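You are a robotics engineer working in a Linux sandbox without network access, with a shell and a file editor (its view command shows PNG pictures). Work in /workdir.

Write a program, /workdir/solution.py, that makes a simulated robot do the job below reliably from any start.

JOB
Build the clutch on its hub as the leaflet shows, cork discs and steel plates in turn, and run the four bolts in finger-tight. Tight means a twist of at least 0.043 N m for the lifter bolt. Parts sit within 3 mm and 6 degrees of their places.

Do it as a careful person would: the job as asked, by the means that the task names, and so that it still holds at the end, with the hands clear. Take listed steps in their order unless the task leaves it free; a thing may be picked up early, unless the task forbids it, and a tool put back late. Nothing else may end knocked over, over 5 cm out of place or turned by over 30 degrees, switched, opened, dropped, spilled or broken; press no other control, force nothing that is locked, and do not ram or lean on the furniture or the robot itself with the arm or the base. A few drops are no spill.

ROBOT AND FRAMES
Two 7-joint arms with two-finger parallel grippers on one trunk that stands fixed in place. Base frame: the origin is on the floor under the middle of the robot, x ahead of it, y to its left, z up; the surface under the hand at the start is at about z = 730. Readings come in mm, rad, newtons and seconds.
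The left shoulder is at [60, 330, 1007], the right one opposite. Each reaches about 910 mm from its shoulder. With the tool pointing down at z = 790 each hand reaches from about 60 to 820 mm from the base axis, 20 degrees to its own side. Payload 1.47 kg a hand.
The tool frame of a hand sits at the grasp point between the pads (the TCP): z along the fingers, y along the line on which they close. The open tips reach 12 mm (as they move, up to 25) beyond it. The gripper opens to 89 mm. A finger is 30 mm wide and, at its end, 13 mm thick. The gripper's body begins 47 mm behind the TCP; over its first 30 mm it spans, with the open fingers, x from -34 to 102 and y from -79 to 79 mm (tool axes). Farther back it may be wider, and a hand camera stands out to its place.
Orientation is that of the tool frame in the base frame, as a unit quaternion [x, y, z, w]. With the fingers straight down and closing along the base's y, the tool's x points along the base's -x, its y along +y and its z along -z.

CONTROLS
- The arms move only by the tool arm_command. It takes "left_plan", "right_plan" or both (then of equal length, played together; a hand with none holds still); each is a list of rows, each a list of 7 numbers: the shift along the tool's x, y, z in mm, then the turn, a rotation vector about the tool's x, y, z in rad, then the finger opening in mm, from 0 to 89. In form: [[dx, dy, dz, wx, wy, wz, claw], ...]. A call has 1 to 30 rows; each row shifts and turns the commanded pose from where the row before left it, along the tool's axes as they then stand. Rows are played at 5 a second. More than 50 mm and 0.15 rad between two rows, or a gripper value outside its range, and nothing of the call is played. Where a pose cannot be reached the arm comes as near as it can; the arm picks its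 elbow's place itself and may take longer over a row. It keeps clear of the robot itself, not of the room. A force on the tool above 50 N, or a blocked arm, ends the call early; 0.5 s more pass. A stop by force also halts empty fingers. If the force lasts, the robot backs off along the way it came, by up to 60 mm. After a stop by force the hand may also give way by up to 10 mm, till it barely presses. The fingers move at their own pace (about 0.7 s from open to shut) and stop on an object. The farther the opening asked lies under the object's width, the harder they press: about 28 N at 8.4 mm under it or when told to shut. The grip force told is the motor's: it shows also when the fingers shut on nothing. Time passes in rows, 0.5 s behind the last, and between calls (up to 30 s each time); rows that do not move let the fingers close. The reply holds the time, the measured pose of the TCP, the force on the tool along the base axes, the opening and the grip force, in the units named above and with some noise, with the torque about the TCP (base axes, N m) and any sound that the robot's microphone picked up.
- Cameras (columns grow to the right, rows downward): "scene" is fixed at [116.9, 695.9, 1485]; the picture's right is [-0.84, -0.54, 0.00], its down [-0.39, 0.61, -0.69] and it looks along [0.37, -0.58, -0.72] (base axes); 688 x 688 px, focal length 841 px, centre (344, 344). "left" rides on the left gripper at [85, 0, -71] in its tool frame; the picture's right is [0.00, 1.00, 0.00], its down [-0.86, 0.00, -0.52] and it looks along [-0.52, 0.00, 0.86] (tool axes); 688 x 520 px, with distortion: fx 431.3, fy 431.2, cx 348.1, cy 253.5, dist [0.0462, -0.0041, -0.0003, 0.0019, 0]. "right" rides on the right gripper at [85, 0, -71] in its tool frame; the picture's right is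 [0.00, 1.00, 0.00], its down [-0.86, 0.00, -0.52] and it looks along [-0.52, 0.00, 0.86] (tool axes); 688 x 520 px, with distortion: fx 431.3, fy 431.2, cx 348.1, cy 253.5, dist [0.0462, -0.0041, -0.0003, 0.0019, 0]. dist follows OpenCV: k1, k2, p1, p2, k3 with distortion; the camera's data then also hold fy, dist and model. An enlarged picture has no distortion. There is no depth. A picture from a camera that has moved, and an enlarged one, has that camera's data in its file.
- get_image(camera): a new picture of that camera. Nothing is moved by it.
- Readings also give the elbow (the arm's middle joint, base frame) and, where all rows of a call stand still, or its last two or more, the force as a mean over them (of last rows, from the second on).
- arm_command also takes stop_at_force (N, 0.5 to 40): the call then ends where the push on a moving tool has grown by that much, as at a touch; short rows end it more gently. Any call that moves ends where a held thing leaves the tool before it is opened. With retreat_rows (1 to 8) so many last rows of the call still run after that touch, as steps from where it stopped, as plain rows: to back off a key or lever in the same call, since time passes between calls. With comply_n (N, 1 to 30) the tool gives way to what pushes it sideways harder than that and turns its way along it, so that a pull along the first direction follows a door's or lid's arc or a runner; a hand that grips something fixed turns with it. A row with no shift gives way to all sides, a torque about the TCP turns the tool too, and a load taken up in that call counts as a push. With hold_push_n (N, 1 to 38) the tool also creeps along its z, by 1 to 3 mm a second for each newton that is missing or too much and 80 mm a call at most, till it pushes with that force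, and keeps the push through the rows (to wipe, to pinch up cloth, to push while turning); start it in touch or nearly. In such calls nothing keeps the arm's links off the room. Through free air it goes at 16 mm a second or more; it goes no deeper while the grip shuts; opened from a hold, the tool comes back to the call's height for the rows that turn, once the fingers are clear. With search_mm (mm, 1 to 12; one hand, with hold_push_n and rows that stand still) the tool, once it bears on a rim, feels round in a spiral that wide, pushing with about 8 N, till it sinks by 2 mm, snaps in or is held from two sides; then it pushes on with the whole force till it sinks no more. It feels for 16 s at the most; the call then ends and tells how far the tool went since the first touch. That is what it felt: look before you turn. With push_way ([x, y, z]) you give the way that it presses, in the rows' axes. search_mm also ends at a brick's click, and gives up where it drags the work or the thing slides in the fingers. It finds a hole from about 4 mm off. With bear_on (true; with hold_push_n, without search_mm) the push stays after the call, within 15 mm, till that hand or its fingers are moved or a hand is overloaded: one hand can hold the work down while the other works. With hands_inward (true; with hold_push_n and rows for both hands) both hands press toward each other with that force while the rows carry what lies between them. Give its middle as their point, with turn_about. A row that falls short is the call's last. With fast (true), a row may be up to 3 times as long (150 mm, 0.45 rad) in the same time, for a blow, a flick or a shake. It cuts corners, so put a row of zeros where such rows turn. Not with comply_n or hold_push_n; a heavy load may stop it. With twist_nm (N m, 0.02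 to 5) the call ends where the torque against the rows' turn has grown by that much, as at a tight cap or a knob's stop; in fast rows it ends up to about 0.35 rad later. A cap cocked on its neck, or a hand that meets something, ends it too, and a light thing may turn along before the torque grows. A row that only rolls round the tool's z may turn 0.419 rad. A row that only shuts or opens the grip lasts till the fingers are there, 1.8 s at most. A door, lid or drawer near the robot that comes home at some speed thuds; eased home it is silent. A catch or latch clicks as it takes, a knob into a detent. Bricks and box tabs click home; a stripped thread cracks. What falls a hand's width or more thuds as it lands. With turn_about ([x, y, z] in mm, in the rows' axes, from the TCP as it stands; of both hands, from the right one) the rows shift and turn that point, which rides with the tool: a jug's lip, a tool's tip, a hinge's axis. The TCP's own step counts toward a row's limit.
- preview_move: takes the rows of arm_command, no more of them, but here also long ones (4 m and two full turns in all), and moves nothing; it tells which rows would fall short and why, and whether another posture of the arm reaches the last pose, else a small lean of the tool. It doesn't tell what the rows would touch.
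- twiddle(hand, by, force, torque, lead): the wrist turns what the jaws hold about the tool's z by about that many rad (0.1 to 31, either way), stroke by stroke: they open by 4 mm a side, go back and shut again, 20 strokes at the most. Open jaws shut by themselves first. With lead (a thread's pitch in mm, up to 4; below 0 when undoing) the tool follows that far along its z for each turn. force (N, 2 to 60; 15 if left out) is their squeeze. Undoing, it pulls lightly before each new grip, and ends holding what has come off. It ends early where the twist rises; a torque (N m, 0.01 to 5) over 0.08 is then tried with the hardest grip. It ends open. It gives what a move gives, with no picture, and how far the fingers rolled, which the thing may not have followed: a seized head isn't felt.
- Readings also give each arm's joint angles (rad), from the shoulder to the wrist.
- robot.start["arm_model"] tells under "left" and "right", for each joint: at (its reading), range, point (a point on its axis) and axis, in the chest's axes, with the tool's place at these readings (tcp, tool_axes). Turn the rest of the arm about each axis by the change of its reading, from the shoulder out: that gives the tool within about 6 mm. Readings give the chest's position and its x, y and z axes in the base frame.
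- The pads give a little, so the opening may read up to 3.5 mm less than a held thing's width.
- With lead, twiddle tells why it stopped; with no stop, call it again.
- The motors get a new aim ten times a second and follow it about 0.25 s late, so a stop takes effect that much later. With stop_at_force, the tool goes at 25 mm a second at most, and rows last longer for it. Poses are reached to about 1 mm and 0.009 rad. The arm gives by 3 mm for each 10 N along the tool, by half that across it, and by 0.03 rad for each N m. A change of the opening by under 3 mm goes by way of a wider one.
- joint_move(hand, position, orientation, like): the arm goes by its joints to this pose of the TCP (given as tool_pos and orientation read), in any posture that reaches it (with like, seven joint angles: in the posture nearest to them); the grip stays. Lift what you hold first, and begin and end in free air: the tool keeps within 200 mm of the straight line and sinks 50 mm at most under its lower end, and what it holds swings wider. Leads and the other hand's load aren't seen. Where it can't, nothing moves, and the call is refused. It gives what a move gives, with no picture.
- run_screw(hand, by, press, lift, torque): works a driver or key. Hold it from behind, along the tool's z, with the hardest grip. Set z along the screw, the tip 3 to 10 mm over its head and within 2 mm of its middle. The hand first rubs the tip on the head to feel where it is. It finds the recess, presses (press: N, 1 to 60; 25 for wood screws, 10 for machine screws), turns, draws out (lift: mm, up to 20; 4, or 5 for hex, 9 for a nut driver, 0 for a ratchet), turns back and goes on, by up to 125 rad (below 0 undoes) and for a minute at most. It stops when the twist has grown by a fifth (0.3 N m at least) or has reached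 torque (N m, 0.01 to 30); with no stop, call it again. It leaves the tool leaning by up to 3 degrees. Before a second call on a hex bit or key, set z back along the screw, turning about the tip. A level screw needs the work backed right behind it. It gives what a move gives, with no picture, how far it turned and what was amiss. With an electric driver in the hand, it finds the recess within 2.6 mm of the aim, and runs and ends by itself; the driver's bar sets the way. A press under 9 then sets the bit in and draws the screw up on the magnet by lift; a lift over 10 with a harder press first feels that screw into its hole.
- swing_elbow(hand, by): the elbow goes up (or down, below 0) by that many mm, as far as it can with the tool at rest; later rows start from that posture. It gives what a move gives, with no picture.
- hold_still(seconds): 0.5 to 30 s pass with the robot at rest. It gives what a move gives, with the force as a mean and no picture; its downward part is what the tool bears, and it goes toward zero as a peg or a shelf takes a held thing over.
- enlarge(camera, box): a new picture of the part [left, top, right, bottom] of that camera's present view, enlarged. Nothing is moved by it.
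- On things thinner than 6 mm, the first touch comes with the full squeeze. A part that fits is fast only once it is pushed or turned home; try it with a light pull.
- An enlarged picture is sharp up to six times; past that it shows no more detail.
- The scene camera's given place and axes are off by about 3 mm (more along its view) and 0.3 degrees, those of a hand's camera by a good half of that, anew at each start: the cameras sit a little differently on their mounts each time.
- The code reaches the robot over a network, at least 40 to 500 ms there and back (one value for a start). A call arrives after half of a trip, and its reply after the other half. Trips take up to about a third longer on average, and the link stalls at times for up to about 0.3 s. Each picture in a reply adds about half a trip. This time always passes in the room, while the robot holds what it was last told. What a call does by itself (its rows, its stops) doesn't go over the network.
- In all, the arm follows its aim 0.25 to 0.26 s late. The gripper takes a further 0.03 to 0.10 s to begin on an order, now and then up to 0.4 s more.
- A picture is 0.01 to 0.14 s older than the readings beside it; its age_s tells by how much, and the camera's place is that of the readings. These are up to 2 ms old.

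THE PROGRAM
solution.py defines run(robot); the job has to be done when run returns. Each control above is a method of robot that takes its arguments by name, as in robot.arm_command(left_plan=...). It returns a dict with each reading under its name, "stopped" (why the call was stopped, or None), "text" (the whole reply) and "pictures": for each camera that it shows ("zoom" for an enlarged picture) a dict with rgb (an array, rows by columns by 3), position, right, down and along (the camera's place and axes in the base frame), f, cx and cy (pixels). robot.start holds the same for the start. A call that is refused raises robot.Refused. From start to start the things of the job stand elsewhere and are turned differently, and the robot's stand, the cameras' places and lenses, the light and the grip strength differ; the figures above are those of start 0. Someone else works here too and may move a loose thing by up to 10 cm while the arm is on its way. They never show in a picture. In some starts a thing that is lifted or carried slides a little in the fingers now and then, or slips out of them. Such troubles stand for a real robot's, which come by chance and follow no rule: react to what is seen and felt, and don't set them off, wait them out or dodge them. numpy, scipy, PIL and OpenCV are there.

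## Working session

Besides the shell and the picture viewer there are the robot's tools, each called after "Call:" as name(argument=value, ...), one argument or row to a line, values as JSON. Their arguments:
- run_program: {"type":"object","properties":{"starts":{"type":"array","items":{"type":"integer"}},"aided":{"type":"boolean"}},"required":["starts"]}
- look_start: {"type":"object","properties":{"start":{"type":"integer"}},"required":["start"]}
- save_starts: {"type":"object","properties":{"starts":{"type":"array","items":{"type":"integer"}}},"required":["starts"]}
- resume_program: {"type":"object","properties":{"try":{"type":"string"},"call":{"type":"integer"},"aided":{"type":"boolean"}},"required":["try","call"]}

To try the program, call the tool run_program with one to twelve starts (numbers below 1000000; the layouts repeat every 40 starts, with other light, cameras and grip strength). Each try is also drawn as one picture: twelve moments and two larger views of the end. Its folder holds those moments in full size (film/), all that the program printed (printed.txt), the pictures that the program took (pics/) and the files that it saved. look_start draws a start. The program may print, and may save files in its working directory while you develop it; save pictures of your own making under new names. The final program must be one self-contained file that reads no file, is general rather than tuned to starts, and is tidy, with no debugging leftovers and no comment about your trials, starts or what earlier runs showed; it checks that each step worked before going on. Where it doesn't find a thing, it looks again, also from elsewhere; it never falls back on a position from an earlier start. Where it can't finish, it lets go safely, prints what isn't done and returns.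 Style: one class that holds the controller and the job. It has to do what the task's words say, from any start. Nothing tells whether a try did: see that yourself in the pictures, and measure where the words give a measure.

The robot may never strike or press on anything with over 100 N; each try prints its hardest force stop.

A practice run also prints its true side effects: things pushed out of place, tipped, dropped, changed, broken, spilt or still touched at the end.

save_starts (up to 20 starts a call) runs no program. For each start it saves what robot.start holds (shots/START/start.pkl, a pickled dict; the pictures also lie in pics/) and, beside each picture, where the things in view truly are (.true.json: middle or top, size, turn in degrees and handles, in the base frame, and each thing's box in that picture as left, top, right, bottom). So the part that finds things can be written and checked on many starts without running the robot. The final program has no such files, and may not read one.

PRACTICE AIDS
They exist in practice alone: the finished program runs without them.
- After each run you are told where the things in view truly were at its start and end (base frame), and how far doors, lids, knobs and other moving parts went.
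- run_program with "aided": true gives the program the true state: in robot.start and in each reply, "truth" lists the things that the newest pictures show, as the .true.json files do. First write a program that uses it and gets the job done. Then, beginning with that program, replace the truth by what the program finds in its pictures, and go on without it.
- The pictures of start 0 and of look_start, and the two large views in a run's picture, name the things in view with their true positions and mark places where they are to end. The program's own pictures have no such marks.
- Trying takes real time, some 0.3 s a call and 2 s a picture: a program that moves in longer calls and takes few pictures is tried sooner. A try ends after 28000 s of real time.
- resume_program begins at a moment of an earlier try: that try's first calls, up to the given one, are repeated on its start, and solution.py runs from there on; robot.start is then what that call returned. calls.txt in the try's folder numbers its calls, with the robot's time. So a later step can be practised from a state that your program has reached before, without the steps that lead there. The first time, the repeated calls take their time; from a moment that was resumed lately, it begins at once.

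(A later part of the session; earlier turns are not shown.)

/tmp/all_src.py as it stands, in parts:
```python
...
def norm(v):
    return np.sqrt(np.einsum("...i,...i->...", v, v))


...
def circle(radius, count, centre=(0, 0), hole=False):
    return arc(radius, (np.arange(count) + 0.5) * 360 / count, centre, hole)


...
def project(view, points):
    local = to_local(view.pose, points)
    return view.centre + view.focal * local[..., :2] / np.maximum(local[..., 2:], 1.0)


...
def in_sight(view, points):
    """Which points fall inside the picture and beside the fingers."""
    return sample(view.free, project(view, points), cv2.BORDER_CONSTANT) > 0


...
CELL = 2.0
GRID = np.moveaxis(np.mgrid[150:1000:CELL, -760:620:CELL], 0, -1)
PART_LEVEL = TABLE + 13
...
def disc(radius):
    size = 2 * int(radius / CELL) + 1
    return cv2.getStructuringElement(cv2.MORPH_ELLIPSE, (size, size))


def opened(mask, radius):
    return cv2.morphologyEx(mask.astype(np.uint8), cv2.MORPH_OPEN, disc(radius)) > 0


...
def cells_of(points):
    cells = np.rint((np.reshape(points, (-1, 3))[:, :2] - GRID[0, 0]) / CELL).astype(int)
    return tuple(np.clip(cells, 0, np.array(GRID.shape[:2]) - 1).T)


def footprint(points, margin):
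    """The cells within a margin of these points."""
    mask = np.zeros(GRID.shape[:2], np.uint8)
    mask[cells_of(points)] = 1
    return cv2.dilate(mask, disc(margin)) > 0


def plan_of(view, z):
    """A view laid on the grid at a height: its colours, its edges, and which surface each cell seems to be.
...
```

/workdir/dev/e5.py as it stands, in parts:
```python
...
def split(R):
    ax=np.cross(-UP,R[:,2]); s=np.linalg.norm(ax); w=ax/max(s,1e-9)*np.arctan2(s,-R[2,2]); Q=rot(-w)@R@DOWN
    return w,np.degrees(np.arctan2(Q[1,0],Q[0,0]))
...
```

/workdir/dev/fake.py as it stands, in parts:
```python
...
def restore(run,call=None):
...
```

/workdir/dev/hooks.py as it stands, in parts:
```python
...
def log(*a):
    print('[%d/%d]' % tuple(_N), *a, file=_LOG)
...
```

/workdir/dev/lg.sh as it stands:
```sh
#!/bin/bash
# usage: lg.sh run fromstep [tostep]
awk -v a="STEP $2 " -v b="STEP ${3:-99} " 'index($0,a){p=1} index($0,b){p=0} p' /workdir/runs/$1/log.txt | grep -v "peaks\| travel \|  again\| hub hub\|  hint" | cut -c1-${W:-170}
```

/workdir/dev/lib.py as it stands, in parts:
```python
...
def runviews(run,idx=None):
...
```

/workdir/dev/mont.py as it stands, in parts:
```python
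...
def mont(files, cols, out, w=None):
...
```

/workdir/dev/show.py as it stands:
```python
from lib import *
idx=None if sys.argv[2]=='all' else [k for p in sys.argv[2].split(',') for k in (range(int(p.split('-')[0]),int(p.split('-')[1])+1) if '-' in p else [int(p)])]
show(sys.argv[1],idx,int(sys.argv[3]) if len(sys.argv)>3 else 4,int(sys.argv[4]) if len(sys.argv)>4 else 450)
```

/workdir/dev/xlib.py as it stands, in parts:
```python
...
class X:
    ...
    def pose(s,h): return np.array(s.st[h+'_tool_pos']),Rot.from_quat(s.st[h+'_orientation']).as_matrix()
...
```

```bash
cd /workdir/dev; timeout 300 python3 -u - <<'EOF'
from fake import *
import re
for run in sorted(glob.glob('/workdir/runs/06[0-4]_start*')):
    if not os.path.exists(run+'/log.txt'): continue
    L=open(run+'/log.txt').read().split('\n'); seen=set()
    for i,l in enumerate(L):
        m=re.match(r'\[(\d+)/\d+\] NO TRAVEL (\w+) \[([^\]]*)\] \[([^\]]*)\] \[([^\]]*)\]',l)
        if m:
            p,z,x=(np.array(m[k].split(),float) for k in (3,4,5)); key=(m[2],*(p/15).round(),*(z*4).round())
            if key in seen: continue
            seen.add(key)
            ref=any('REFUSED' in k for k in L[max(0,i-3):i])
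            if ref or run.split('/')[-1][:3]=='064' and len(seen)<6: print(run.split('/')[-1],m[1],m[2],'REF' if ref else '   ',p.round(),'z',z,'x',x,'wrist',(p-247*z).round())
EOF
cd ..; grep -h "REFUSED" runs/064*/log.txt | cut -d' ' -f2- | sort | uniq -c
```

```text
060_start60 455 left REF [ 246. -137.  891.] z [ 0.63  0.11 -0.77] x [ 0.66 -0.61  0.45] wrist [  90. -164. 1081.]
060_start60 596 left REF [ 220. -166.  783.] z [ 0.48 -0.13 -0.87] x [ 0.84 -0.22  0.5 ] wrist [ 102. -134.  998.]
060_start60 610 left REF [ 222. -167.  783.] z [ 0.48  0.13 -0.87] x [0.84 0.22 0.5 ] wrist [ 103. -199.  998.]
060_start60 624 left REF [ 221. -169.  781.] z [ 0.35  0.35 -0.87] x [0.61 0.61 0.5 ] wrist [ 135. -255.  996.]
064_start122 420 right     [632.  98. 776.] z [-0. -0. -1.] x [-0.5   0.87 -0.  ] wrist [ 632.   98. 1023.]
064_start122 421 right     [648.  82. 776.] z [-0. -0. -1.] x [-0.87  0.5  -0.  ] wrist [ 648.   82. 1023.]
064_start126 863 right     [514.  79. 837.] z [ 0.17 -0.69 -0.71] x [ 0.81  0.51 -0.29] wrist [ 472.  249. 1012.]
064_start127 726 right     [ 576. -481.  777.] z [ 0.04 -0.05 -1.  ] x [-0.18  0.98 -0.06] wrist [ 566. -468. 1024.]
064_start127 737 right     [ 572. -482.  776.] z [-0.15 -0.02 -0.99] x [ 0.54  0.83 -0.1 ] wrist [ 609. -477. 1020.]
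064_start130 502 left REF [314. -98. 818.] z [ 0.73  0.42 -0.53] x [ 0.5  -0.87  0.  ] wrist [ 134. -202.  949.]
064_start130 633 right REF [ 314. -143.  901.] z [ 0.    0.38 -0.93] x [-0.    0.93  0.38] wrist [ 314. -237. 1131.]
064_start130 634 right REF [ 340. -136.  901.] z [-0.19  0.33 -0.93] x [-0.46  0.8   0.38] wrist [ 387. -218. 1131.]
064_start130 635 right REF [ 359. -118.  901.] z [-0.33  0.19 -0.93] x [-0.8   0.46  0.38] wrist [ 440. -165. 1131.]
064_start130 636 right REF [263. -91. 901.] z [ 0.38  0.   -0.93] x [ 0.93 -0.    0.38] wrist [ 169.  -91. 1131.]
064_start130 637 right REF [ 550. -370. 1250.] z [ 0.71 -0.   -0.71] x [ 0.71 -0.    0.71] wrist [ 375. -370. 1425.]
064_start130 644 right REF [ 314. -143. 1041.] z [ 0.    0.38 -0.93] x [-0.    0.93  0.38] wrist [ 314. -237. 1271.]
064_start130 645 right REF [ 340. -136. 1041.] z [-0.19  0.33 -0.93] x [-0.46  0.8   0.38] wrist [ 387. -218. 1271.]
064_start130 646 right REF [ 288. -136. 1041.] z [ 0.19  0.33 -0.93] x [0.46 0.8  0.38] wrist [ 241. -217. 1271.]
064_start130 647 right REF [ 359. -118. 1041.] z [-0.33  0.19 -0.93] x [-0.8   0.46  0.38] wrist [ 440. -165. 1271.]
064_start130 656 right REF [280. -73. 838.] z [ 0.68 -0.1  -0.73] x [-0.48 -0.81 -0.34] wrist [ 112.  -48. 1018.]
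064_start130 657 right REF [292. -93. 849.] z [ 0.58  0.05 -0.81] x [-0.71 -0.44 -0.54] wrist [ 149. -106. 1049.]
064_start130 658 right REF [ 338. -157.  846.] z [ 0.21  0.57 -0.79] x [-0.76 -0.41 -0.5 ] wrist [ 287. -298. 1041.]
064_start130 659 right REF [ 350. -177.  831.] z [ 0.13  0.72 -0.69] x [-0.97 -0.06 -0.24] wrist [ 317. -355. 1002.]
064_start130 669 right REF [447. -15. 849.] z [-0.48 -0.34 -0.81] x [ 0.4   0.74 -0.54] wrist [ 566.   69. 1049.]
064_start130 670 right REF [439.   0. 846.] z [-0.4  -0.47 -0.79] x [-0.03  0.87 -0.5 ] wrist [ 538.  116. 1041.]
064_start130 671 right REF [428.   4. 848.] z [-0.34 -0.48 -0.81] x [ 0.74  0.4  -0.55] wrist [ 512.  123. 1048.]
064_start130 672 right REF [414.   9. 850.] z [-0.22 -0.53 -0.82] x [ 0.42  0.71 -0.57] wrist [ 469.  140. 1052.]
064_start130 722 right REF [360. -65. 901.] z [ 0.    0.38 -0.93] x [-0.    0.93  0.38] wrist [ 360. -159. 1131.]
064_start130 723 right REF [386. -58. 901.] z [-0.19  0.33 -0.93] x [-0.46  0.8   0.38] wrist [ 433. -140. 1131.]
064_start130 724 right REF [335. -58. 901.] z [ 0.19  0.33 -0.93] x [0.46 0.8  0.38] wrist [ 288. -139. 1131.]
064_start130 725 right REF [316. -38. 901.] z [ 0.33  0.19 -0.93] x [0.8  0.46 0.38] wrist [ 235.  -85. 1131.]
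064_start130 745 right REF [358.  -1. 787.] z [ 0.04 -0.17 -0.98] x [-0.25  0.95 -0.17] wrist [ 348.   41. 1029.]
064_start130 856 right REF [ 315. -137.  901.] z [ 0.    0.38 -0.93] x [-0.    0.93  0.38] wrist [ 315. -231. 1131.]
064_start130 858 right REF [ 360. -112.  901.] z [-0.33  0.19 -0.93] x [-0.8   0.46  0.38] wrist [ 441. -158. 1131.]
064_start130 867 right REF [ 315. -137. 1041.] z [ 0.    0.38 -0.93] x [-0.    0.93  0.38] wrist [ 315. -231. 1271.]
064_start130 870 right REF [ 360. -112. 1041.] z [-0.33  0.19 -0.93] x [-0.8   0.46  0.38] wrist [ 441. -158. 1271.]
064_start130 879 right REF [288. -69. 846.] z [ 0.6  -0.12 -0.79] x [-0.74 -0.46 -0.49] wrist [ 140.  -39. 1041.]
064_start130 880 right REF [277. -49. 832.] z [ 0.68 -0.26 -0.68] x [-0.54 -0.81 -0.23] wrist [109.  15. 999.]
064_start130 881 right REF [293. -95. 850.] z [ 0.57  0.07 -0.82] x [-0.82  0.01 -0.57] wrist [ 152. -112. 1052.]
064_start130 882 right REF [281. -87. 842.] z [ 0.65  0.05 -0.76] x [-0.44 -0.79 -0.43] wrist [ 121. -100. 1030.]
064_start130 884 right REF [ 380. -126.  939.] z [ 0.    0.38 -0.93] x [-0.    0.93  0.38] wrist [ 380. -220. 1169.]
064_start130 885 right REF [ 354. -119.  939.] z [ 0.19  0.33 -0.93] x [0.46 0.8  0.38] wrist [ 307. -201. 1169.]
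064_start130 886 right REF [ 405. -120.  939.] z [-0.19  0.33 -0.93] x [-0.46  0.8   0.38] wrist [ 452. -201. 1169.]
064_start130 887 right REF [329. -74. 939.] z [ 0.38  0.   -0.93] x [ 0.93 -0.    0.38] wrist [ 235.  -74. 1169.]
064_start130 895 right REF [ 462. -137.  835.] z [-0.51  0.49 -0.71] x [ 0.84  0.45 -0.29] wrist [ 588. -258. 1010.]
064_start130 896 right REF [ 484. -119.  829.] z [-0.67  0.33 -0.66] x [ 0.57  0.8  -0.18] wrist [ 650. -201.  992.]
064_start130 897 right REF [ 462. -114.  847.] z [-0.5   0.32 -0.8 ] x [ 0.85  0.03 -0.52] wrist [ 586. -193. 1045.]
064_start130 898 right REF [ 474. -100.  844.] z [-0.6   0.19 -0.78] x [ 0.75  0.46 -0.47] wrist [ 622. -147. 1037.]
064_start130 905 right REF [455. -23. 847.] z [-0.53 -0.28 -0.8 ] x [ 0.4   0.75 -0.52] wrist [ 586.   46. 1045.]
064_start130 906 right REF [449.  -6. 844.] z [-0.46 -0.42 -0.78] x [-0.02  0.88 -0.47] wrist [ 563.   98. 1037.]
064_start130 907 right REF [437.  -3. 849.] z [-0.4  -0.42 -0.82] x [ 0.73  0.4  -0.56] wrist [ 536.  100. 1052.]
064_start130 908 right REF [425.   4. 850.] z [-0.29 -0.49 -0.82] x [ 0.41  0.71 -0.57] wrist [ 496.  125. 1052.]
064_start130 915 right REF [393.  28. 835.] z [-0.17 -0.69 -0.71] x [-0.81  0.51 -0.29] wrist [ 435.  198. 1010.]
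064_start130 916 right REF [373.  16. 847.] z [-0.03 -0.6  -0.8 ] x [-0.45  0.72 -0.52] wrist [ 380.  164. 1045.]
064_start130 917 right REF [355.  19. 844.] z [ 0.14 -0.61 -0.78] x [-0.78  0.42 -0.47] wrist [ 321.  170. 1037.]
064_start130 918 right REF [347.  10. 849.] z [ 0.16 -0.55 -0.82] x [ 0.02  0.83 -0.56] wrist [ 307.  146. 1052.]
064_start130 924 right REF [298. -36. 847.] z [ 0.5  -0.32 -0.8 ] x [-0.85 -0.03 -0.52] wrist [ 175.   43. 1045.]
064_start130 925 right REF [286. -50. 844.] z [ 0.6  -0.19 -0.78] x [-0.75 -0.46 -0.47] wrist [ 138.   -3. 1037.]
064_start130 926 right REF [290. -61. 849.] z [ 0.56 -0.13 -0.82] x [-0.71  0.43 -0.56] wrist [ 152.  -29. 1052.]
064_start130 927 right REF [298. -12. 835.] z [ 0.51 -0.49 -0.71] x [-0.84 -0.45 -0.29] wrist [ 172.  109. 1010.]
064_start130 948 left REF [ 355. -146.  815.] z [ 0.46  0.8  -0.39] x [ 0.87 -0.5  -0.  ] wrist [ 241. -344.  912.]
064_start130 962 left REF [307. -87. 818.] z [ 0.73  0.42 -0.53] x [ 0.5  -0.87  0.  ] wrist [ 127. -191.  949.]
064_start142 426 right     [ 443. -463.  790.] z [-0.27 -0.29 -0.92] x [-0.48 -0.79  0.38] wrist [ 509. -391. 1018.]
064_start146 207 right     [335. -70. 832.] z [ 0.68  0.18 -0.71] x [0.69 0.19 0.7 ] wrist [ 167. -115. 1008.]
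064_start146 210 right     [347.  17. 832.] z [-0.68  0.18 -0.71] x [-0.69  0.18  0.7 ] wrist [ 515.  -27. 1008.]
064_start149 842 right REF [268.  19. 817.] z [ 0.57 -0.68 -0.45] x [0.77 0.64 0.  ] wrist [127. 187. 928.]
064_start149 884 right REF [299.  53. 817.] z [ 0.68 -0.57 -0.45] x [ 0.64  0.77 -0.  ] wrist [131. 194. 928.]
064_start149 1003 left REF [256. -44. 815.] z [ 0.8   0.46 -0.39] x [ 0.5  -0.87 -0.  ] wrist [  58. -157.  912.]
   1684 REFUSED it found no way there; nothing moved
```

```bash
cd /workdir; W=200 dev/lg.sh 064_start149 16 | grep -v "carry\|inspect\|REFUSED\|  load\|  miss\|touched\|  in \|shoved\|STOP" | tail -50; echo; W=200 dev/lg.sh 064_start127 16 | grep -v "carry\|REFUSED\|  load\|  miss" | tail -40;  grep -n "hint bolt \[7[456]. *-1[567]" runs/064_start127/log.txt | cut -c1-200; echo;  W=200 dev/lg.sh 064_start147 11 | grep -v "carry\|inspect\|REFUSED\|  load\|  miss\|touched\|  in \|shoved\|STOP" | tail -32 | head -18
```

```text
[879/386] SHOVE right bolt [309.53   8.65 739.37] tilt 0.2 yaw -12.5 sc 1.07 rel [-19.91  33.53  11.57] way [-0.64 -0.77  0.  ] 70.0 slope 27 bite 6 cost 8.8 blockers []
[882/386] RISE right [ 77.  16.   7. 125. -53.  75.  40.]
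[884/386] NO TRAVEL right [299.11  53.24 816.86] [ 0.68 -0.57 -0.45] [ 0.64  0.77 -0.  ]
[887/388] SHOVE right bolt [309.53   8.65 739.37] tilt 0.2 yaw -12.5 sc 1.07 rel [-19.91  33.53  11.57] way [0.77 0.64 0.  ] 50.0 slope 27 bite 8 cost 9.4 blockers []
[889/388] RISE right [ 82.  21.   3. 121. -44.  77.  46.]
[890/388] NO TRAVEL right [266.21  17.52 816.86] [ 0.57 -0.68 -0.45] [0.77 0.64 0.  ]
[893/390] SHOVE right bolt [309.53   8.65 739.37] tilt 0.2 yaw -12.5 sc 1.07 rel [-19.91  33.53  11.57] way [-0.94 -0.34  0.  ] 50.0 slope 27 bite 8 cost 10.7 blockers []
[905/390] RISE right [ 49.  58.  41.  82. -51. 119.  81.]
[907/390] ELBOW [ 56.  44.  30.  83. -43. 120.  72.]
[912/393] GONE bolt [267.43  -6.67 739.37] tilt 0.2 yaw -12.5 sc 1.07
[919/398] NEW bolt [309.7    8.6  739.47] tilt 0.3 yaw 7.5 sc 1.05
[922/400] SHOVE right bolt [309.7    8.6  739.47] tilt 0.3 yaw 7.5 sc 1.05 rel [-19.7   33.51  11.67] way [-0.64 -0.77  0.  ] 70.0 slope 27 bite 6 cost 11.8 blockers []
[925/400] RISE right [ 78.  16.   6. 125. -52.  76.  40.]
[927/400] NO TRAVEL right [299.34  53.24 816.86] [ 0.68 -0.57 -0.45] [ 0.64  0.77 -0.  ]
[930/402] SHOVE right bolt [309.7    8.6  739.47] tilt 0.3 yaw 7.5 sc 1.05 rel [-19.7   33.51  11.67] way [0.77 0.64 0.  ] 50.0 slope 27 bite 8 cost 12.4 blockers []
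[932/402] RISE right [ 84.  20.   1. 122. -44.  74.  44.]
[933/402] NO TRAVEL right [266.41  17.49 816.86] [ 0.57 -0.68 -0.45] [0.77 0.64 0.  ]
[936/404] SHOVE right bolt [309.7    8.6  739.47] tilt 0.3 yaw 7.5 sc 1.05 rel [-19.7   33.51  11.67] way [-0.94 -0.34  0.  ] 50.0 slope 27 bite 8 cost 13.7 blockers []
[951/407] GONE bolt [266.27  -7.2  739.47] tilt 0.3 yaw 7.5 sc 1.05
[958/412] NEW bolt [277.3   -9.78 746.64] tilt 100.9 yaw 47.3 sc 0.99
[962/415] SHOVE left bolt [276.29  -8.56 747.22] tilt 100.7 yaw 47.4 sc 0.99 rel [-50.9    6.59   7.33] way [-0.34  0.94  0.  ] 38.0 slope 32 bite 8 cost 5.2 blockers []
[980/418] GONE bolt [265.26  21.74 747.22] tilt 100.7 yaw 47.4 sc 0.99
[991/424] NEW bolt [282.76  14.73 740.52] tilt 71.3 yaw -67.4 sc 1.01
[996/427] SHOVE left bolt [282.81  14.6  740.62] tilt 70.8 yaw -68.0 sc 1.01 rel [-49.89  30.44   5.98] way [-0.5   0.87  0.  ] 46.0 slope 23 bite 2 cost 15.3 blockers []
[1000/427] RISE left [ 71.  13.   8. 124. -35.  82.  22.]
[1003/427] NO TRAVEL left [255.82 -43.67 815.19] [ 0.8   0.46 -0.39] [ 0.5  -0.87 -0.  ]
[1007/430] SHOVE left bolt [283.27  14.31 740.57] tilt 70.7 yaw -68.5 sc 1.01 rel [-49.4   30.14   5.94] way [-0.5   0.87  0.  ] 46.0 slope 23 bite 2 cost 18.3 blockers []
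[1011/430] RISE left [ 78.  12.   9. 125. -48.  81.  63.]
[1027/433] GONE bolt [262.58  50.13 740.57] tilt 70.7 yaw -68.5 sc 1.01
[1028/434] NEW bolt [240.58  20.28 751.21] tilt 179.5 yaw -170.0 sc 0.71
[1031/436] grip left bolt cost 8.0 room 9.1 TRANSFER at [240.45  21.26 746.78] tilt 180 below 5.0 width 5.8 clash -11.4 z [-0. -0. -1.]
[1037/438]   close in [ 0.83 -0.91 -0.27] depth 5.3 of 5.0 aside 0.3 push -0.3
[1038/438]   shut 5.1 26.7 [-0.6, -0.2, 0.7]
[1047/442] grip left bolt cost 9.9 room 13.7 TRANSFER at [240.14  22.07 746.49] tilt 179 below 5.0 width 5.8 clash -11.8 z [ 0.55  0.15 -0.82]
[1053/444]   close in [ 0.11 -0.89 -0.34] depth 5.3 of 5.0 aside 0.9 push -1.1
[1054/444]   shut 5.4 26.2 [0.1, -1.2, -0.2]
[1062/447] grip left bolt cost 11.5 room 5.1 TRANSFER at [239.27  22.11 745.21] tilt 179 below 5.0 width 5.8 clash -10.5 z [-0.   -0.57 -0.82]
[1068/449]   close in [-0.26 -0.56 -0.33] depth 5.3 of 5.0 aside 0.3 push 0.1
[1069/449]   shut 5.2 26.5 [-0.4, -0.1, -0.1]
[1078/453] SHOVE right bolt [240.01  21.75 748.43] tilt 179.2 yaw -171.1 sc 0.71 rel [-89.58  46.71   0.23] way [ 0.64 -0.77  0.  ] 22.0 slope 90 bite 0 cost 0.8 blockers []
[1098/459] grip left bolt cost 8.5 room 4.1 TRANSFER at [250.09  11.41 743.85] tilt 179 below 5.0 width 5.8 clash -8.5 z [ 0.  0. -1.]
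[1104/461]   close in [ 0.14 -0.83  0.2 ] depth 4.8 of 5.0 aside 0.8 push 0.4
[1105/461]   shut 5.2 26.4 [-0.3, 0.4, 0.1]
[1109/462] PARKED bolt [ 287.45 -287.77  737.4 ] tilt 72.0 yaw 1.6 sc 0.00 z [-0.71 -0.41 -0.58] True
[1117/464] grip left bolt cost 18.3 room 11.2 TRANSFER at [ 278.83 -292.3   738.13] tilt 82 below 5.0 width 13.5 clash 2.1 z [-0.68 -0.4  -0.62]
[1124/466]   close in [0.28 0.13 0.32] depth 4.7 of 5.0 aside 0.0 push -1.1
[1125/466]   shut 13.8 28.3 [0.0, 0.0, -0.4]
[1128/467] PARKED bolt [ 291.75 -287.14  733.97] tilt 72.0 yaw -5.4 sc 0.00 z [-0.68 -0.39 -0.62] True
[1135/469] grip left bolt cost 19.0 room 24.7 TRANSFER at [ 279.12 -293.48  735.97] tilt 82 below 5.0 width 13.5 clash 5.1 z [-0.  0. -1.]
[1146/472] grip right bolt cost 21.9 room 22.2 TRANSFER at [ 282.36 -292.37  735.58] tilt 82 below 4.0 width 21.5 clash 8.3 z [-0.09  0.15 -0.98]

[1077/471] STEP 16 bolt 1773.3 cpu 361 wall 2468 {'joint_move': 250.4, 'arm_command': 696.7, 'enlarge': 633.7, 'swing_elbow': 0.6}
[1080/471] inspect right [479.39 -74.73 738.  ] 300 (90, 75, 62)
[1083/473] inspect right [504.39 -74.73 746.  ] 210 (33, 40)
[1087/475] inspect right [491.89 -53.08 746.  ] 210 (33, 40)
[1090/477] inspect right [466.89 -53.08 746.  ] 210 (33, 40)
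[1093/479] inspect right [454.39 -74.73 746.  ] 210 (33, 40)
[1096/481] inspect right [466.89 -96.38 746.  ] 210 (33, 40)
[1099/483] inspect right [491.89 -96.38 746.  ] 210 (33, 40)
[1102/485] inspect right [ 459.39 -184.73  730.  ] 390.0 (90, 75)
[1105/487] inspect right [ 684.39 -184.73  730.  ] 390.0 (90, 75)
[1108/489] inspect right [ 684.39 -419.73  730.  ] 390.0 (90, 75)
[1110/490] inspect right [ 459.39 -419.73  730.  ] 390.0 (90, 75)
[1114/491] inspect left [459.39  50.27 730.  ] 390.0 (90, 75)
[1117/493] inspect left [684.39  50.27 730.  ] 390.0 (90, 75)
[1122/497] inspect left [684.39 285.27 730.  ] 390.0 (90, 75)
[1124/498] inspect left [459.39 285.27 730.  ] 390.0 (90, 75)
[1128/500] inspect right [ 459.39 -184.73  730.  ] 320 (58, 70)
[1131/502] inspect right [ 684.39 -184.73  730.  ] 320 (58, 70)
[1134/504] inspect right [ 684.39 -419.73  730.  ] 320 (58, 70)
[1136/505] inspect right [ 459.39 -419.73  730.  ] 320 (58, 70)
[1139/506] inspect left [459.39  50.27 730.  ] 320 (58, 70)
[1143/509] inspect left [684.39  50.27 730.  ] 320 (58, 70)
[1146/511] inspect left [684.39 285.27 730.  ] 320 (58, 70)
[1150/514] inspect left [459.39 285.27 730.  ] 320 (58, 70)

[558/269] STEP 11 spring 625.7 cpu 108 wall 993 {'joint_move': 93.2, 'arm_command': 255.8, 'enlarge': 339.9}
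[563/273] SHOVE right spring [ 620.69 -103.71  737.89] tilt 0.7 yaw 0.7 sc 0.78 rel [ 41.04 -29.04  10.89] way [0.87 0.5  0.  ] 30.0 slope 38 bite 10 cost 3.5 blockers []
[581/277] GONE spring [640.86 -92.07 737.89] tilt 0.7 yaw 0.7 sc 0.78
[594/288] NEW spring [626.83 -93.44 739.56] tilt 0.4 yaw 165.1 sc 0.79
[599/292] SHOVE right spring [626.74 -94.06 738.9 ] tilt 0.2 yaw 165.2 sc 0.79 rel [ 47.04 -19.25  11.9 ] way [0.77 0.64 0.  ] 34.0 slope 38 bite 10 cost 6.8 blockers []
[611/292] RISE right [  2.  79.   9.  27.  33. 105. -34.]
[617/296] GONE spring [649.35 -75.09 738.9 ] tilt 0.2 yaw 165.2 sc 0.79
[630/307] NEW spring [630.34 -83.12 737.68] tilt 1.0 yaw 0.2 sc 0.81
[635/311] SHOVE right spring [630.01 -82.66 737.43] tilt 1.0 yaw 0.2 sc 0.81 rel [50.46 -7.95 10.42] way [0.77 0.64 0.  ] 30.0 slope 32 bite 6 cost 8.7 blockers []
[647/311] RISE right [  3.  85.   8.  21.  40. 108. -33.]
[653/315] GONE spring [648.93 -66.78 737.43] tilt 1.0 yaw 0.2 sc 0.81
[666/326] NEW spring [632.13 -75.77 737.83] tilt 1.0 yaw 15.1 sc 0.85
[671/330] NO GRIP spring [631.73 -75.95 738.06] tilt 0.5 yaw 15.2 sc 0.85 rel [52.11 -1.21 11.06]
[676/334] NO GRIP spring [632.24 -75.56 737.43] tilt 1.0 yaw 15.3 sc 0.85 rel [52.69 -0.87 10.43]
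[681/338] NO GRIP spring [631.79 -75.51 737.51] tilt 1.0 yaw 15.5 sc 0.85 rel [52.25 -0.8  10.51]
[686/342] NO GRIP spring [631.59 -75.4  737.17] tilt 1.1 yaw 15.6 sc 0.85 rel [52.06 -0.7  10.17]
[691/346] NO GRIP spring [631.7  -75.29 737.16] tilt 1.0 yaw 15.6 sc 0.85 rel [52.17 -0.57 10.15]
[696/350] NO GRIP spring [631.77 -75.3  737.11] tilt 1.1 yaw 15.7 sc 0.85 rel [52.25 -0.57 10.11]
```

```bash
cd /workdir; grep -n "STOP" runs/064_start121/log.txt | grep -v "touch\|torque\|left the tool" | cut -c1-200; n=$(grep -n "STOP" runs/064_start121/log.txt | grep -v "touch\|torque\|left the tool" | head -1 | cut -d: -f1); sed -n "$((n-22)),$((n+8))p" runs/064_start121/log.txt | grep -v peaks | cut -c1-230; grep SOUND runs/064*/log.txt | cut -c1-200; cd dev; timeout 300 python3 -u - <<'EOF'
from fake import *
run='064_start127'; c=restore(run,1110); V=runviews(run,[487,488,502]); p=np.array([753,-166,741.]); ims=[]
print(c.area[cells_of(p)], c.hub.pose[0])
for i,v in V.items():
    im=v.rgb[...,::-1].copy(); u=project(v,p); cv2.circle(im,tuple(u.astype(int)),22,(0,255,0),1)
    e=c.area^(cv2.erode(np.uint8(c.area),disc(2))>0)
    for q in project(v,np.c_[GRID[e],np.full(e.sum(),743)]): cv2.circle(im,tuple(np.clip(q,-9,999).astype(int)),1,(0,0,255),-1)
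    ims.append(im)
mont(ims,2,'/workdir/view/a.png',688)
EOF
```

```text
465:[428/212] arm_command STOP stopped in row 2 (left hand): it sank and bears again, or is held from two sides
659:[622/304] arm_command STOP stopped in row 2 (right hand): it sank and bears again, or is held from two sides
894:[869/413] arm_command STOP stopped in row 1 (left hand): the force on the tool passed its limit at 50 N 
1055:[1031/481] arm_command STOP stopped in row 2 (right hand): it sank and bears again, or is held from two sides
[403/205]   shut 15.9 25.1 [0.3, 0.0, 0.0]
[405/206]   load sc 0.72 slid [-0.07  0.72  0.32 -0.01  0.08 -0.29] opening 15.9 24.5
[405/206] carry right [ 590.53 -279.8   778.96]
[407/206] arm_command STOP stopped in row 13 (right hand): touch
[407/206] PARKED spring [ 574.2  -279.68  741.11] tilt 90.0 yaw 90.1 sc 0.00 z [-0.02 -0.   -1.  ] True
[409/206] travel right 0 [ 538.78 -304.78  893.98] [  1.  -2.  -0. 139.  25.  25. -50.]
[411/206] inspect right [ 585.2  -279.66  741.11] 250.0 (90, 75, 62)
[413/208]   again spring [ 574.56 -280.69  739.87] tilt 89.5 yaw 89.9 sc 0.65 moved [ 0.36 -1.02 -1.24]
[413/208] grip left spring cost 4.9 room 13.4 final at [ 582.06 -280.81  739.93] tilt 90 below 5.0 width 16.0 clash 0.2 z [ 0.79 -0.01 -0.62]
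[413/208] travel right 0 [ 550. -320. 1250.] [  2. -26.   0. 116.  -2.  45.   2.]
[415/208] travel left 1 [ 573.16 -280.67  778.16] [ 58.  70.   0.  51. -66.  47. 101.]
[418/209]   again spring [ 574.88 -280.66  740.09] tilt 89.7 yaw 89.7 sc 0.70 moved [0.32 0.04 0.22]
[420/210]   again spring [ 575.   -280.69  740.25] tilt 90.0 yaw 89.3 sc 0.69 moved [ 0.11 -0.03  0.16]
[420/210]   close in [-0.47  0.27 -0.36] depth 5.4 of 5.0 aside 0.3 push -0.4
[421/210]   shut 16.3 25.0 [0.2, 1.0, 0.8]
[423/211]   load sc 0.66 slid [ 0.91  0.46  0.29  0.7   0.5  -0.44] opening 16.3 24.9
[423/211] turns [(16.2, 60.6), (16.5, 60.6), (16.5, 60.1), (16.6, 63.1)]
[423/211] carry left [513.91  12.55 850.04]
[426/212]   load sc 0.63 slid [ 0.03  0.06 -0.17 -0.72 -0.07  0.61] opening 16.3 24.5
[426/212]   miss [-0.24  0.17  0.8  -0.08 -1.07 -0.08] hub [-0.19 -0.51  0.02] sc 0.48 F [-0.1, 0.9, 1.3]
[427/212] arm_command STOP stopped in row 3 (left hand): touch
[428/212] arm_command STOP stopped in row 2 (left hand): it sank and bears again, or is held from two sides
[428/212] the left tool went since the first touch: [1.2, -1.2, -12.4] | stopped in row 2 (left hand): it sank and bears again, or is held from two sides; the commanded pose is now the measured one
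[428/212]   sank 13.5 of 13.0 [-0.4, -1.3, 0.6]
[430/212] travel left 0 [528.1   -5.82 919.76] [ 33.  20.   0. 101.   9.  56.  60.]
[433/213] RESULT spring [517.89 -10.15 786.21] tilt 1.4 yaw 165.0 sc 0.72 [-14.16  14.31  45.69] for [-14.85  14.85  46.  ] hub 0.59
[433/213] STEP 11 spring 567.9 cpu 159 wall 1000 {'joint_move': 89.6, 'arm_command': 162.4, 'enlarge': 294.0}
[433/213] travel left 0 [ 550.  470. 1250.] [-21. -21.  -0. 111.  20.  49. -29.]
[434/213] travel right 0 [456.6   29.57 849.22] [ 54.  21.   0. 115. -48.  52. -36.]
[435/213] inspect right [518.46  -2.74 746.  ] 210 (33, 40)
runs/064_start124/log.txt:[645/297] SOUND thud
runs/064_start134/log.txt:[183/116] SOUND thud
[ True] [479.39 -74.73 738.  ]
```

View /workdir/view/a.png

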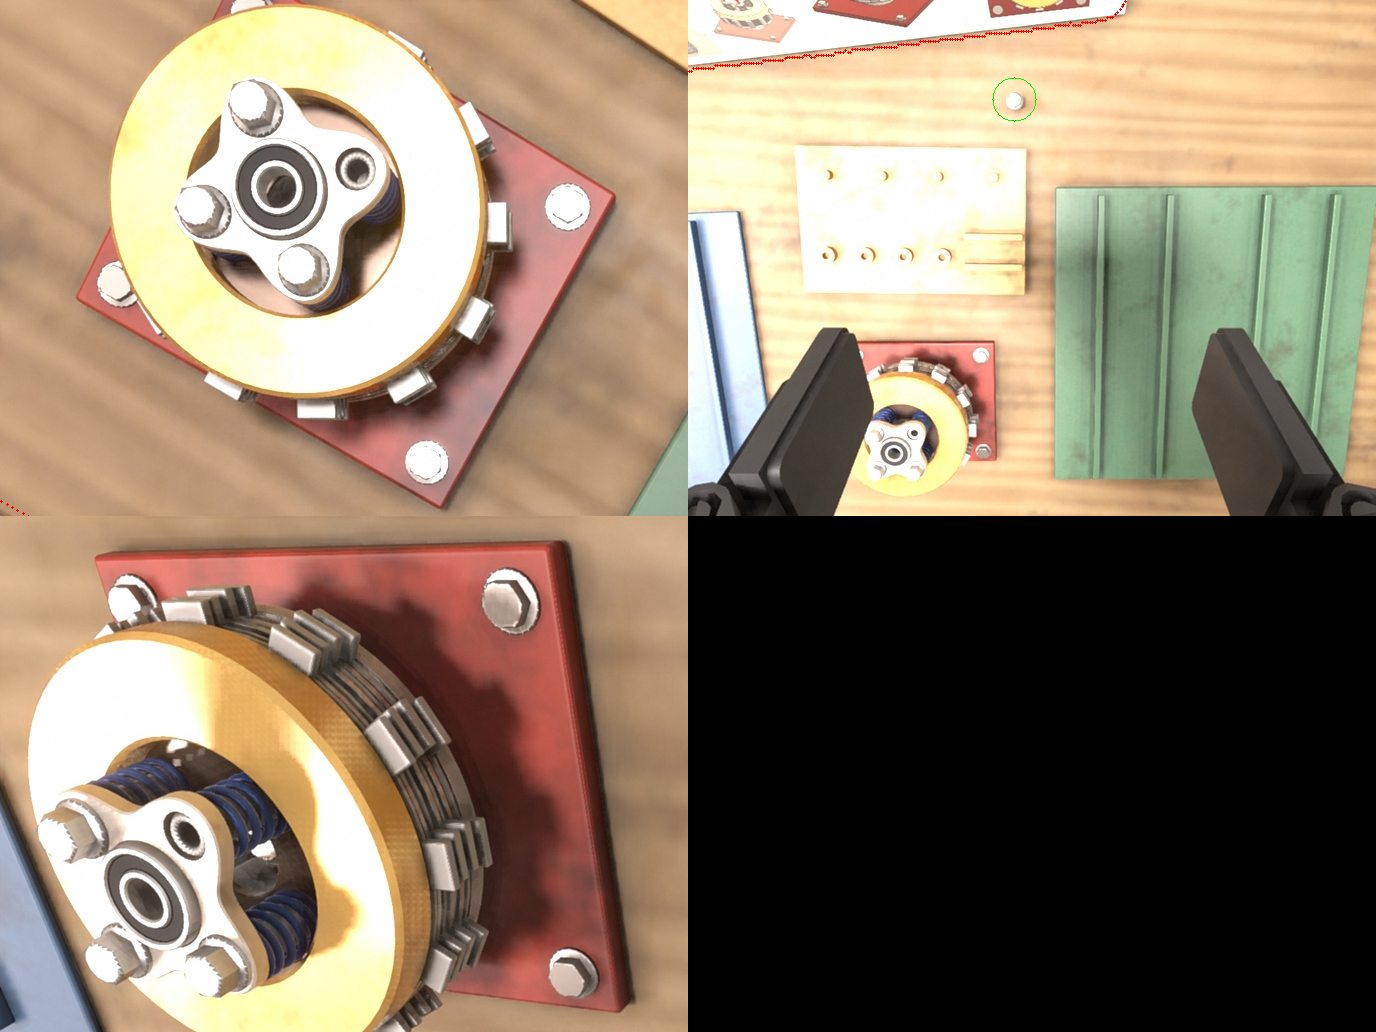

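```bash
cd /workdir; sed -n "868,900p" runs/064_start121/log.txt | grep -v peaks | cut -c1-230; cd dev; timeout 300 python3 -u - <<'EOF'
from fake import *
run='064_start127'; c=restore(run,1110); V=runviews(run,[*range(1,70),*range(485,515)]); p=np.array([753,-166,743.]); ims=[]
for i,v in V.items():
    if abs(v.focal-431)<30 and in_sight(v,p[None])[0]:
        pl=plan_of(v,PART_LEVEL); m=footprint(p,12); g=pl.grey&m; o=opened(pl.grey,CELL)&m
        print(i,'grey',g.sum(),o.sum(),'std %.2f'%(pl.light[o].std() if o.any() else 0),'max %.2f'%pl.light[m].max(),'median %.2f'%np.median(pl.light[pl.shown]),'dist %.0f'%norm(v.pose[0]-p))
        u=project(v,p).astype(int); ims.append(cv2.resize(cv2.copyMakeBorder(v.rgb[...,::-1],25,25,25,25,0)[u[1]:u[1]+50,u[0]:u[0]+50],None,fx=5,fy=5,interpolation=cv2.INTER_CUBIC))
mont(ims,6,'/workdir/view/a.png',250)
EOF
```

```text
[843/402] grip left star cost 3.0 room 36.2 final at [465.28 136.18 746.  ] tilt 13 below 3.5 width 46.4 clash -4.8 z [ 0.08 -0.03 -1.  ]
[844/402] travel left 1 [465.71 124.43 782.73] [ 27.  14.  -0. 136.  -2.  25. -46.]
[847/403]   again star [462.54 134.73 740.94] tilt 12.4 yaw 10.0 sc 0.79 moved [-2.78 -2.01 -2.63]
[849/404]   again star [462.09 134.78 741.08] tilt 12.2 yaw 9.7 sc 0.81 moved [-0.45  0.04  0.14]
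[849/404]   close in [-0.16  0.35  0.85] depth 2.7 of 3.5 aside 0.1 push 0.7
[850/404]   shut 0.1 18.8 [-0.2, -1.6, 10.4]
[852/404] travel left 0 [436.95 180.15 895.23] [ 17. -15.  -0. 151.  30.  31. -67.]
[854/404] inspect left [462.06 133.97 744.84] 250.0 (90, 75, 62)
[856/406]   again bolt [547.92 173.44 748.29] tilt 96.6 yaw -86.8 sc 0.81 moved [ 1.04 -0.27  0.48]
[857/407]   again star [463.67 137.35 741.46] tilt 11.5 yaw 8.5 sc 0.24 moved [1.58 2.58 0.38]
[857/407] GONE star [462.09 134.78 741.08] tilt 12.2 yaw 9.7 sc 0.76
[858/408]   hint star [480. 126.] proof 0.73 star [479.11 126.94 738.51] tilt 9.9 yaw 12.2 sc 0.78
[858/408] NEW star [479.11 126.94 738.51] tilt 9.9 yaw 12.2 sc 0.78
[858/408] travel left 0 [453.93 172.47 892.69] [ 18. -11.  -0. 148.  30.  30. -67.]
[859/408] inspect left [479.04 126.29 742.31] 250.0 (90, 75, 62)
[861/410]   again bolt [547.4  173.14 748.  ] tilt 95.7 yaw -83.9 sc 0.78 moved [-0.52 -0.29 -0.3 ]
[862/411]   again star [478.02 126.72 739.29] tilt 10.3 yaw 12.1 sc 0.79 moved [-1.09 -0.23  0.77]
[862/411] grip left star cost 0.0 room 27.2 final at [477.99 126.27 741.75] tilt 10 below 2.0 width 46.4 clash -2.6 z [ 0.01  0.18 -0.98]
[863/411] travel left 1 [477.55 119.77 777.75] [ 30.  20.   0. 125. -14.  41.  53.]
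[866/412]   again star [481.08 127.71 739.56] tilt 11.9 yaw 12.3 sc 0.79 moved [3.06 1.   0.27]
[868/413]   again star [480.37 128.52 739.61] tilt 12.1 yaw 12.1 sc 0.75 moved [-0.71  0.81  0.06]
[868/413]   close in [ 0.57 -0.38 -0.46] depth 2.4 of 2.0 aside 0.6 push 0.3
[869/413] arm_command STOP stopped in row 1 (left hand): the force on the tool passed its limit at 50 N 
[869/413]   shut 33.8 0.0 [-0.5, -0.1, 0.4]
[871/413] travel left 0 [427.75 129.06 893.77] [ 31. -14.   0. 151. -26.  26.  53.]
[873/413] inspect left [480.3  127.71 743.38] 250.0 (90, 75, 62)
[875/415]   hub hub [531.04 -27.14 738.23] tilt 0.0 yaw 0.0 sc 0.28
[876/416]   again bolt [542.47 179.71 748.55] tilt 95.8 yaw -83.3 sc 0.09 moved [-4.93  6.57  0.55]
[876/416] GONE bolt [547.4  173.14 748.  ] tilt 95.7 yaw -83.9 sc 0.70
18 grey 45 43 std 0.10 max 5.63 median 5.34 dist 383
25 grey 49 47 std 0.18 max 5.63 median 5.42 dist 461
488 grey 48 45 std 0.07 max 5.63 median 5.43 dist 383
490 grey 54 54 std 0.20 max 5.63 median 5.37 dist 460
503 grey 42 34 std 0.08 max 5.63 median 5.56 dist 328
510 grey 51 46 std 0.15 max 5.47 median 5.11 dist 470
512 grey 44 42 std 0.11 max 5.45 median 5.15 dist 677
```

View /workdir/view/a.png

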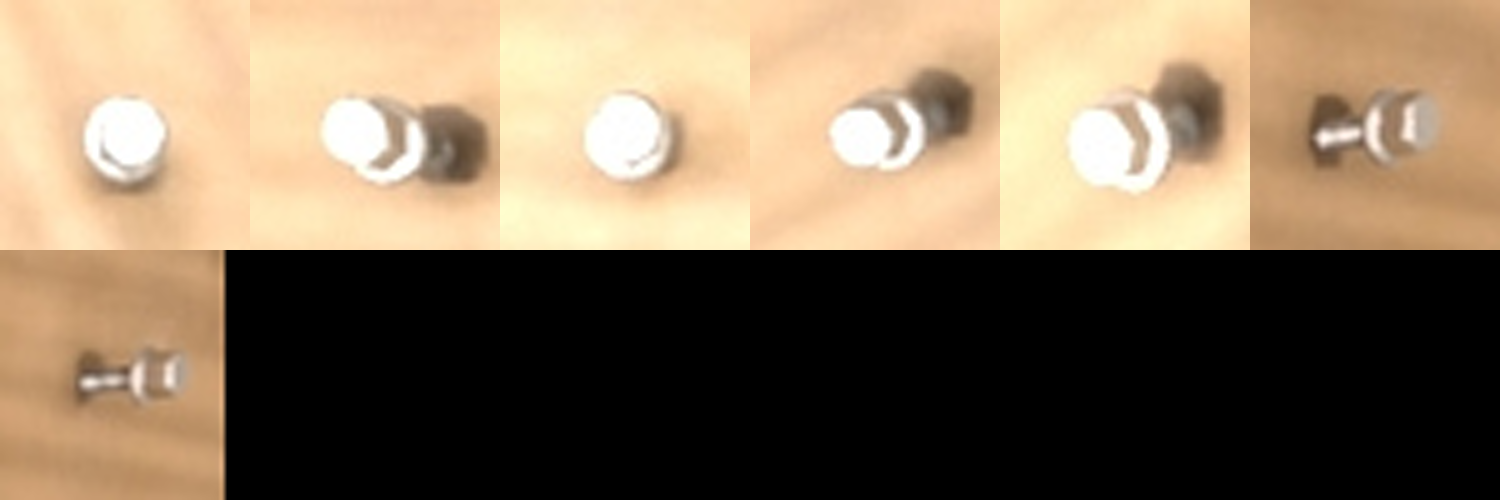

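```bash
cd /workdir; W=210 dev/lg.sh 064_start121 12 13 | grep -v "carry\|inspect\|  load\|  miss"; W=210 dev/lg.sh 064_start134 12 13 | grep -v "carry\|inspect\|  load\|  miss\|touched\|  in \|shoved"; cd dev; python3 show.py 064_start121 402,404,411,413 4 450
```

```text
[733/359] STEP 12 star 960.0 cpu 265 wall 1621 {'joint_move': 154.9, 'arm_command': 286.7, 'enlarge': 481.9}
[739/362] grip left star cost 0.0 room 46.1 final at [453.88 155.04 746.74] tilt 0 below 2.0 width 46.4 clash -2.8 z [-0.  0. -1.]
[745/364]   close in [-0.44 -0.07  0.55] depth 1.5 of 2.0 aside 0.1 push 0.3
[746/364]   shut 36.0 24.7 [-0.7, -0.4, 3.6]
[754/368] grip left star cost 0.0 room 47.3 final at [455.26 158.43 747.89] tilt 0 below 2.0 width 46.4 clash -4.2 z [ 0. -0. -1.]
[760/370]   close in [ 0.9  -1.05  0.52] depth 1.5 of 2.0 aside 0.9 push -1.5
[761/370]   shut 24.9 24.8 [1.1, -1.2, 7.6]
[768/373] grip left star cost 1.0 room 49.8 final at [453.39 158.19 747.17] tilt 0 below 2.0 width 59.6 clash -10.9 z [-0. -0. -1.]
[773/375]   close in [-0.03  0.48  0.32] depth 1.7 of 2.0 aside 0.3 push -0.1
[774/375]   shut 24.9 25.0 [-1.1, 1.7, 11.7]
[781/378] SHOVE left star [457.35 156.93 745.07] tilt 0.2 yaw 3.2 sc 0.76 rel [-72.79 181.79  10.92] way [-0. -1.  0.] 22.0 slope 90 bite 0 cost 0.8 blockers []
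[785/378]   touched [-0.25 -0.49 -3.6 ] [-1.8, 0.6, 4.8]
[787/378]   in [-0.25 -0.49 -2.  ] [0.1, -0.4, 0.1]
[788/378]   shoved [ -0.25 -22.49  -2.  ] [0.3, 0.5, 0.8]
[800/384] grip left star cost 0.0 room 39.2 final at [458.88 142.64 745.06] tilt 1 below 2.0 width 46.4 clash -0.9 z [-0.   -0.02 -1.  ]
[809/388] grip left star cost 1.0 room 42.8 final at [458.6  142.83 744.15] tilt 2 below 2.0 width 59.6 clash -6.8 z [ 0.   -0.03 -1.  ]
[818/392] grip left star cost 1.0 room 44.6 final at [458.25 142.55 743.85] tilt 2 below 2.0 width 59.6 clash -6.4 z [ 0.01 -0.03 -1.  ]
[827/395] GONE star [458.28 142.47 741.35] tilt 1.8 yaw 4.6 sc 0.76
[828/396] NEW star [461.73 145.35 741.96] tilt 10.1 yaw 14.8 sc 0.76
[831/398] grip left star cost 0.0 room 30.4 final at [461.03 144.53 744.52] tilt 11 below 2.0 width 46.4 clash -2.9 z [ 0.02  0.19 -0.98]
[836/400]   close in [-0.56 -0.94 -0.33] depth 2.1 of 2.0 aside 0.8 push 1.0
[837/400] arm_command STOP stopped in row 2 (left hand): the held thing left the tool
[837/400]   shut 0.0 20.6 [0.5, 1.0, -0.5]
[843/402] grip left star cost 3.0 room 36.2 final at [465.28 136.18 746.  ] tilt 13 below 3.5 width 46.4 clash -4.8 z [ 0.08 -0.03 -1.  ]
[849/404]   close in [-0.16  0.35  0.85] depth 2.7 of 3.5 aside 0.1 push 0.7
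[850/404]   shut 0.1 18.8 [-0.2, -1.6, 10.4]
[857/407] GONE star [462.09 134.78 741.08] tilt 12.2 yaw 9.7 sc 0.76
[858/408] NEW star [479.11 126.94 738.51] tilt 9.9 yaw 12.2 sc 0.78
[862/411] grip left star cost 0.0 room 27.2 final at [477.99 126.27 741.75] tilt 10 below 2.0 width 46.4 clash -2.6 z [ 0.01  0.18 -0.98]
[868/413]   close in [ 0.57 -0.38 -0.46] depth 2.4 of 2.0 aside 0.6 push 0.3
[869/413] arm_command STOP stopped in row 1 (left hand): the force on the tool passed its limit at 50 N 
[869/413]   shut 33.8 0.0 [-0.5, -0.1, 0.4]
[876/416] GONE bolt [547.4  173.14 748.  ] tilt 95.7 yaw -83.9 sc 0.70
[877/417] GONE star [480.37 128.52 739.61] tilt 12.1 yaw 12.1 sc 0.78
[880/420] NEW star [473.4  136.52 736.11] tilt 5.3 yaw 16.0 sc 0.71
[881/421] NEW bolt [546.03 191.53 742.36] tilt 98.9 yaw -98.1 sc 0.71
[887/426] grip left star cost 4.4 room 36.8 final at [472.67 136.84 739.68] tilt 3 below 2.5 width 59.6 clash -2.5 z [ 0.1   0.27 -0.96]
[892/428]   close in [-0.1  -0.12 -0.56] depth 3.1 of 2.5 aside 0.0 push 0.8
[893/428]   shut 24.9 24.8 [0.5, 0.0, 12.3]
[899/430] grip left star cost 0.0 room 24.5 final at [478.86 135.75 739.48] tilt 0 below 2.0 width 46.4 clash -2.5 z [-0.   -0.01 -1.  ]
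[905/432]   close in [-0.39  0.45  0.65] depth 1.4 of 2.0 aside 0.2 push -0.3
[906/432]   shut 24.7 25.0 [-2.0, -0.2, 9.0]
[913/435] grip left star cost 4.5 room 40.4 final at [475.54 133.69 739.94] tilt 0 below 2.5 width 59.6 clash -3.4 z [-0.13 -0.23 -0.96]
[919/437]   close in [-0.14 -1.16 -0.49] depth 3.0 of 2.5 aside 0.4 push -0.7
[920/437]   shut 58.8 24.7 [0.0, 0.8, 0.0]
[922/438] turns [(22.0, 69.6), (22.8, 70.1), (23.7, 70.1)]
[936/444] arm_command STOP stopped in row 3 (left hand): touch
[937/444] the left tool went since the first touch: [-8.5, 6.2, 0.6] | stops so far: 1, the hardest at 50 N
[937/444]   sank 0.5 of 4.0 [3.0, -2.8, 0.4]
[937/444] LOST star [523.37 -17.61 813.09] rel [-6.77  7.24 75.09]
[942/445] RESULT star [527.47 -25.08 808.2 ] tilt 0.4 yaw 0.4 sc 0.81 [ 0.08  0.33 67.73] for [ 0.   0.  68.2] hub 0.53
[574/280] STEP 12 star 746.4 cpu 161 wall 1164 {'joint_move': 110.7, 'arm_command': 237.4, 'enlarge': 371.3}
[579/284] SHOVE right star [ 479.88 -146.63  736.39] tilt 1.0 yaw 5.9 sc 0.75 rel [ 49.9  -21.84   2.24] way [0.87 0.5  0.  ] 54.0 slope 38 bite 8 cost 4.5 blockers []
[586/284] arm_command STOP stopped in row 4 (right hand): touch
[598/289] GONE star [ 523.6  -121.39  736.39] tilt 1.0 yaw 5.9 sc 0.75
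[601/292] NEW star [ 505.74 -116.47  733.13] tilt 6.2 yaw 20.4 sc 0.70
[608/298] SHOVE right star [ 505.22 -115.7   733.65] tilt 6.6 yaw 20.5 sc 0.70 rel [75.61  9.02 -0.53] way [ 0.87 -0.5   0.  ] 26.0 slope 38 bite 10 cost 1.9 blockers []
[615/298] arm_command STOP stopped in row 4 (right hand): touch
[627/303] GONE star [ 524.13 -126.62  733.65] tilt 6.6 yaw 20.5 sc 0.70
[628/304] NEW star [ 510.03 -121.77  733.36] tilt 6.4 yaw 18.6 sc 0.69
[634/309] grip right star cost 6.6 room 1.8 final at [ 511.03 -121.68  735.26] tilt 7 below 3.5 width 46.4 clash -0.9 z [-0.37 -0.08 -0.93]
[640/311]   close in [-0.18  0.11 -0.17] depth 3.7 of 3.5 aside 0.2 push 0.3
[641/311]   shut 38.6 21.0 [0.8, 1.0, 4.4]
[652/317] grip right star cost 5.4 room 0.3 final at [ 509.52 -120.75  736.81] tilt 9 below 2.0 width 59.6 clash -1.2 z [-0.16 -0.   -0.99]
[657/319]   close in [2.02 0.38 3.61] depth -1.9 of 2.0 aside 1.0 push 4.9
[666/325] grip right star cost 9.3 room 2.9 final at [ 508.87 -120.96  736.49] tilt 10 below 3.5 width 46.4 clash -1.9 z [-0.41 -0.08 -0.91]
[672/327]   close in [-0.49 -0.32  0.89] depth 2.7 of 3.5 aside 0.1 push 0.5
[673/327]   shut 24.4 20.6 [2.1, 0.2, 10.3]
[684/333] SHOVE right star [ 508.73 -120.27  733.82] tilt 9.6 yaw 16.6 sc 0.69 rel [79.33  4.51 -0.38] way [0.64 0.77 0.  ] 26.0 slope 45 bite 8 cost 1.6 blockers []
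[703/339] GONE star [ 522.53 -103.83  733.82] tilt 9.6 yaw 16.6 sc 0.69
[704/340] NEW star [511.02 -98.07 733.2 ] tilt 5.3 yaw 34.6 sc 0.69
[711/346] grip right star cost 6.0 room -0.2 final at [511.05 -97.08 736.26] tilt 7 below 2.0 width 59.6 clash -3.6 z [-0.12  0.   -0.99]
[717/348]   close in [ 0.78 -0.25  0.52] depth 1.4 of 2.0 aside 0.1 push -0.6
[718/348]   shut 58.7 20.3 [-0.3, 0.7, 1.6]
[719/348] arm_command STOP stopped in row 6 (right hand): the held thing left the tool
[729/354] grip right star cost 9.6 room 0.1 final at [509.72 -96.43 736.45] tilt 9 below 2.0 width 59.6 clash -2.7 z [-0.15 -0.   -0.99]
[735/356]   close in [-0.09  0.12  0.16] depth 1.9 of 2.0 aside 0.1 push -0.8
[736/356]   shut 58.6 21.2 [0.5, 1.0, 0.3]
[738/357] turns [(20.4, 68.6), (20.5, 68.6), (21.4, 68.6)]
[746/360]   sank 4.5 of 5.0 [0.5, 1.0, -0.2]
[751/361] RESULT star [ 429.12 -125.32  806.05] tilt 0.5 yaw 0.1 sc 0.70 [-0.88 -0.77 67.67] for [ 0.   0.  68.2] hub 0.64
```

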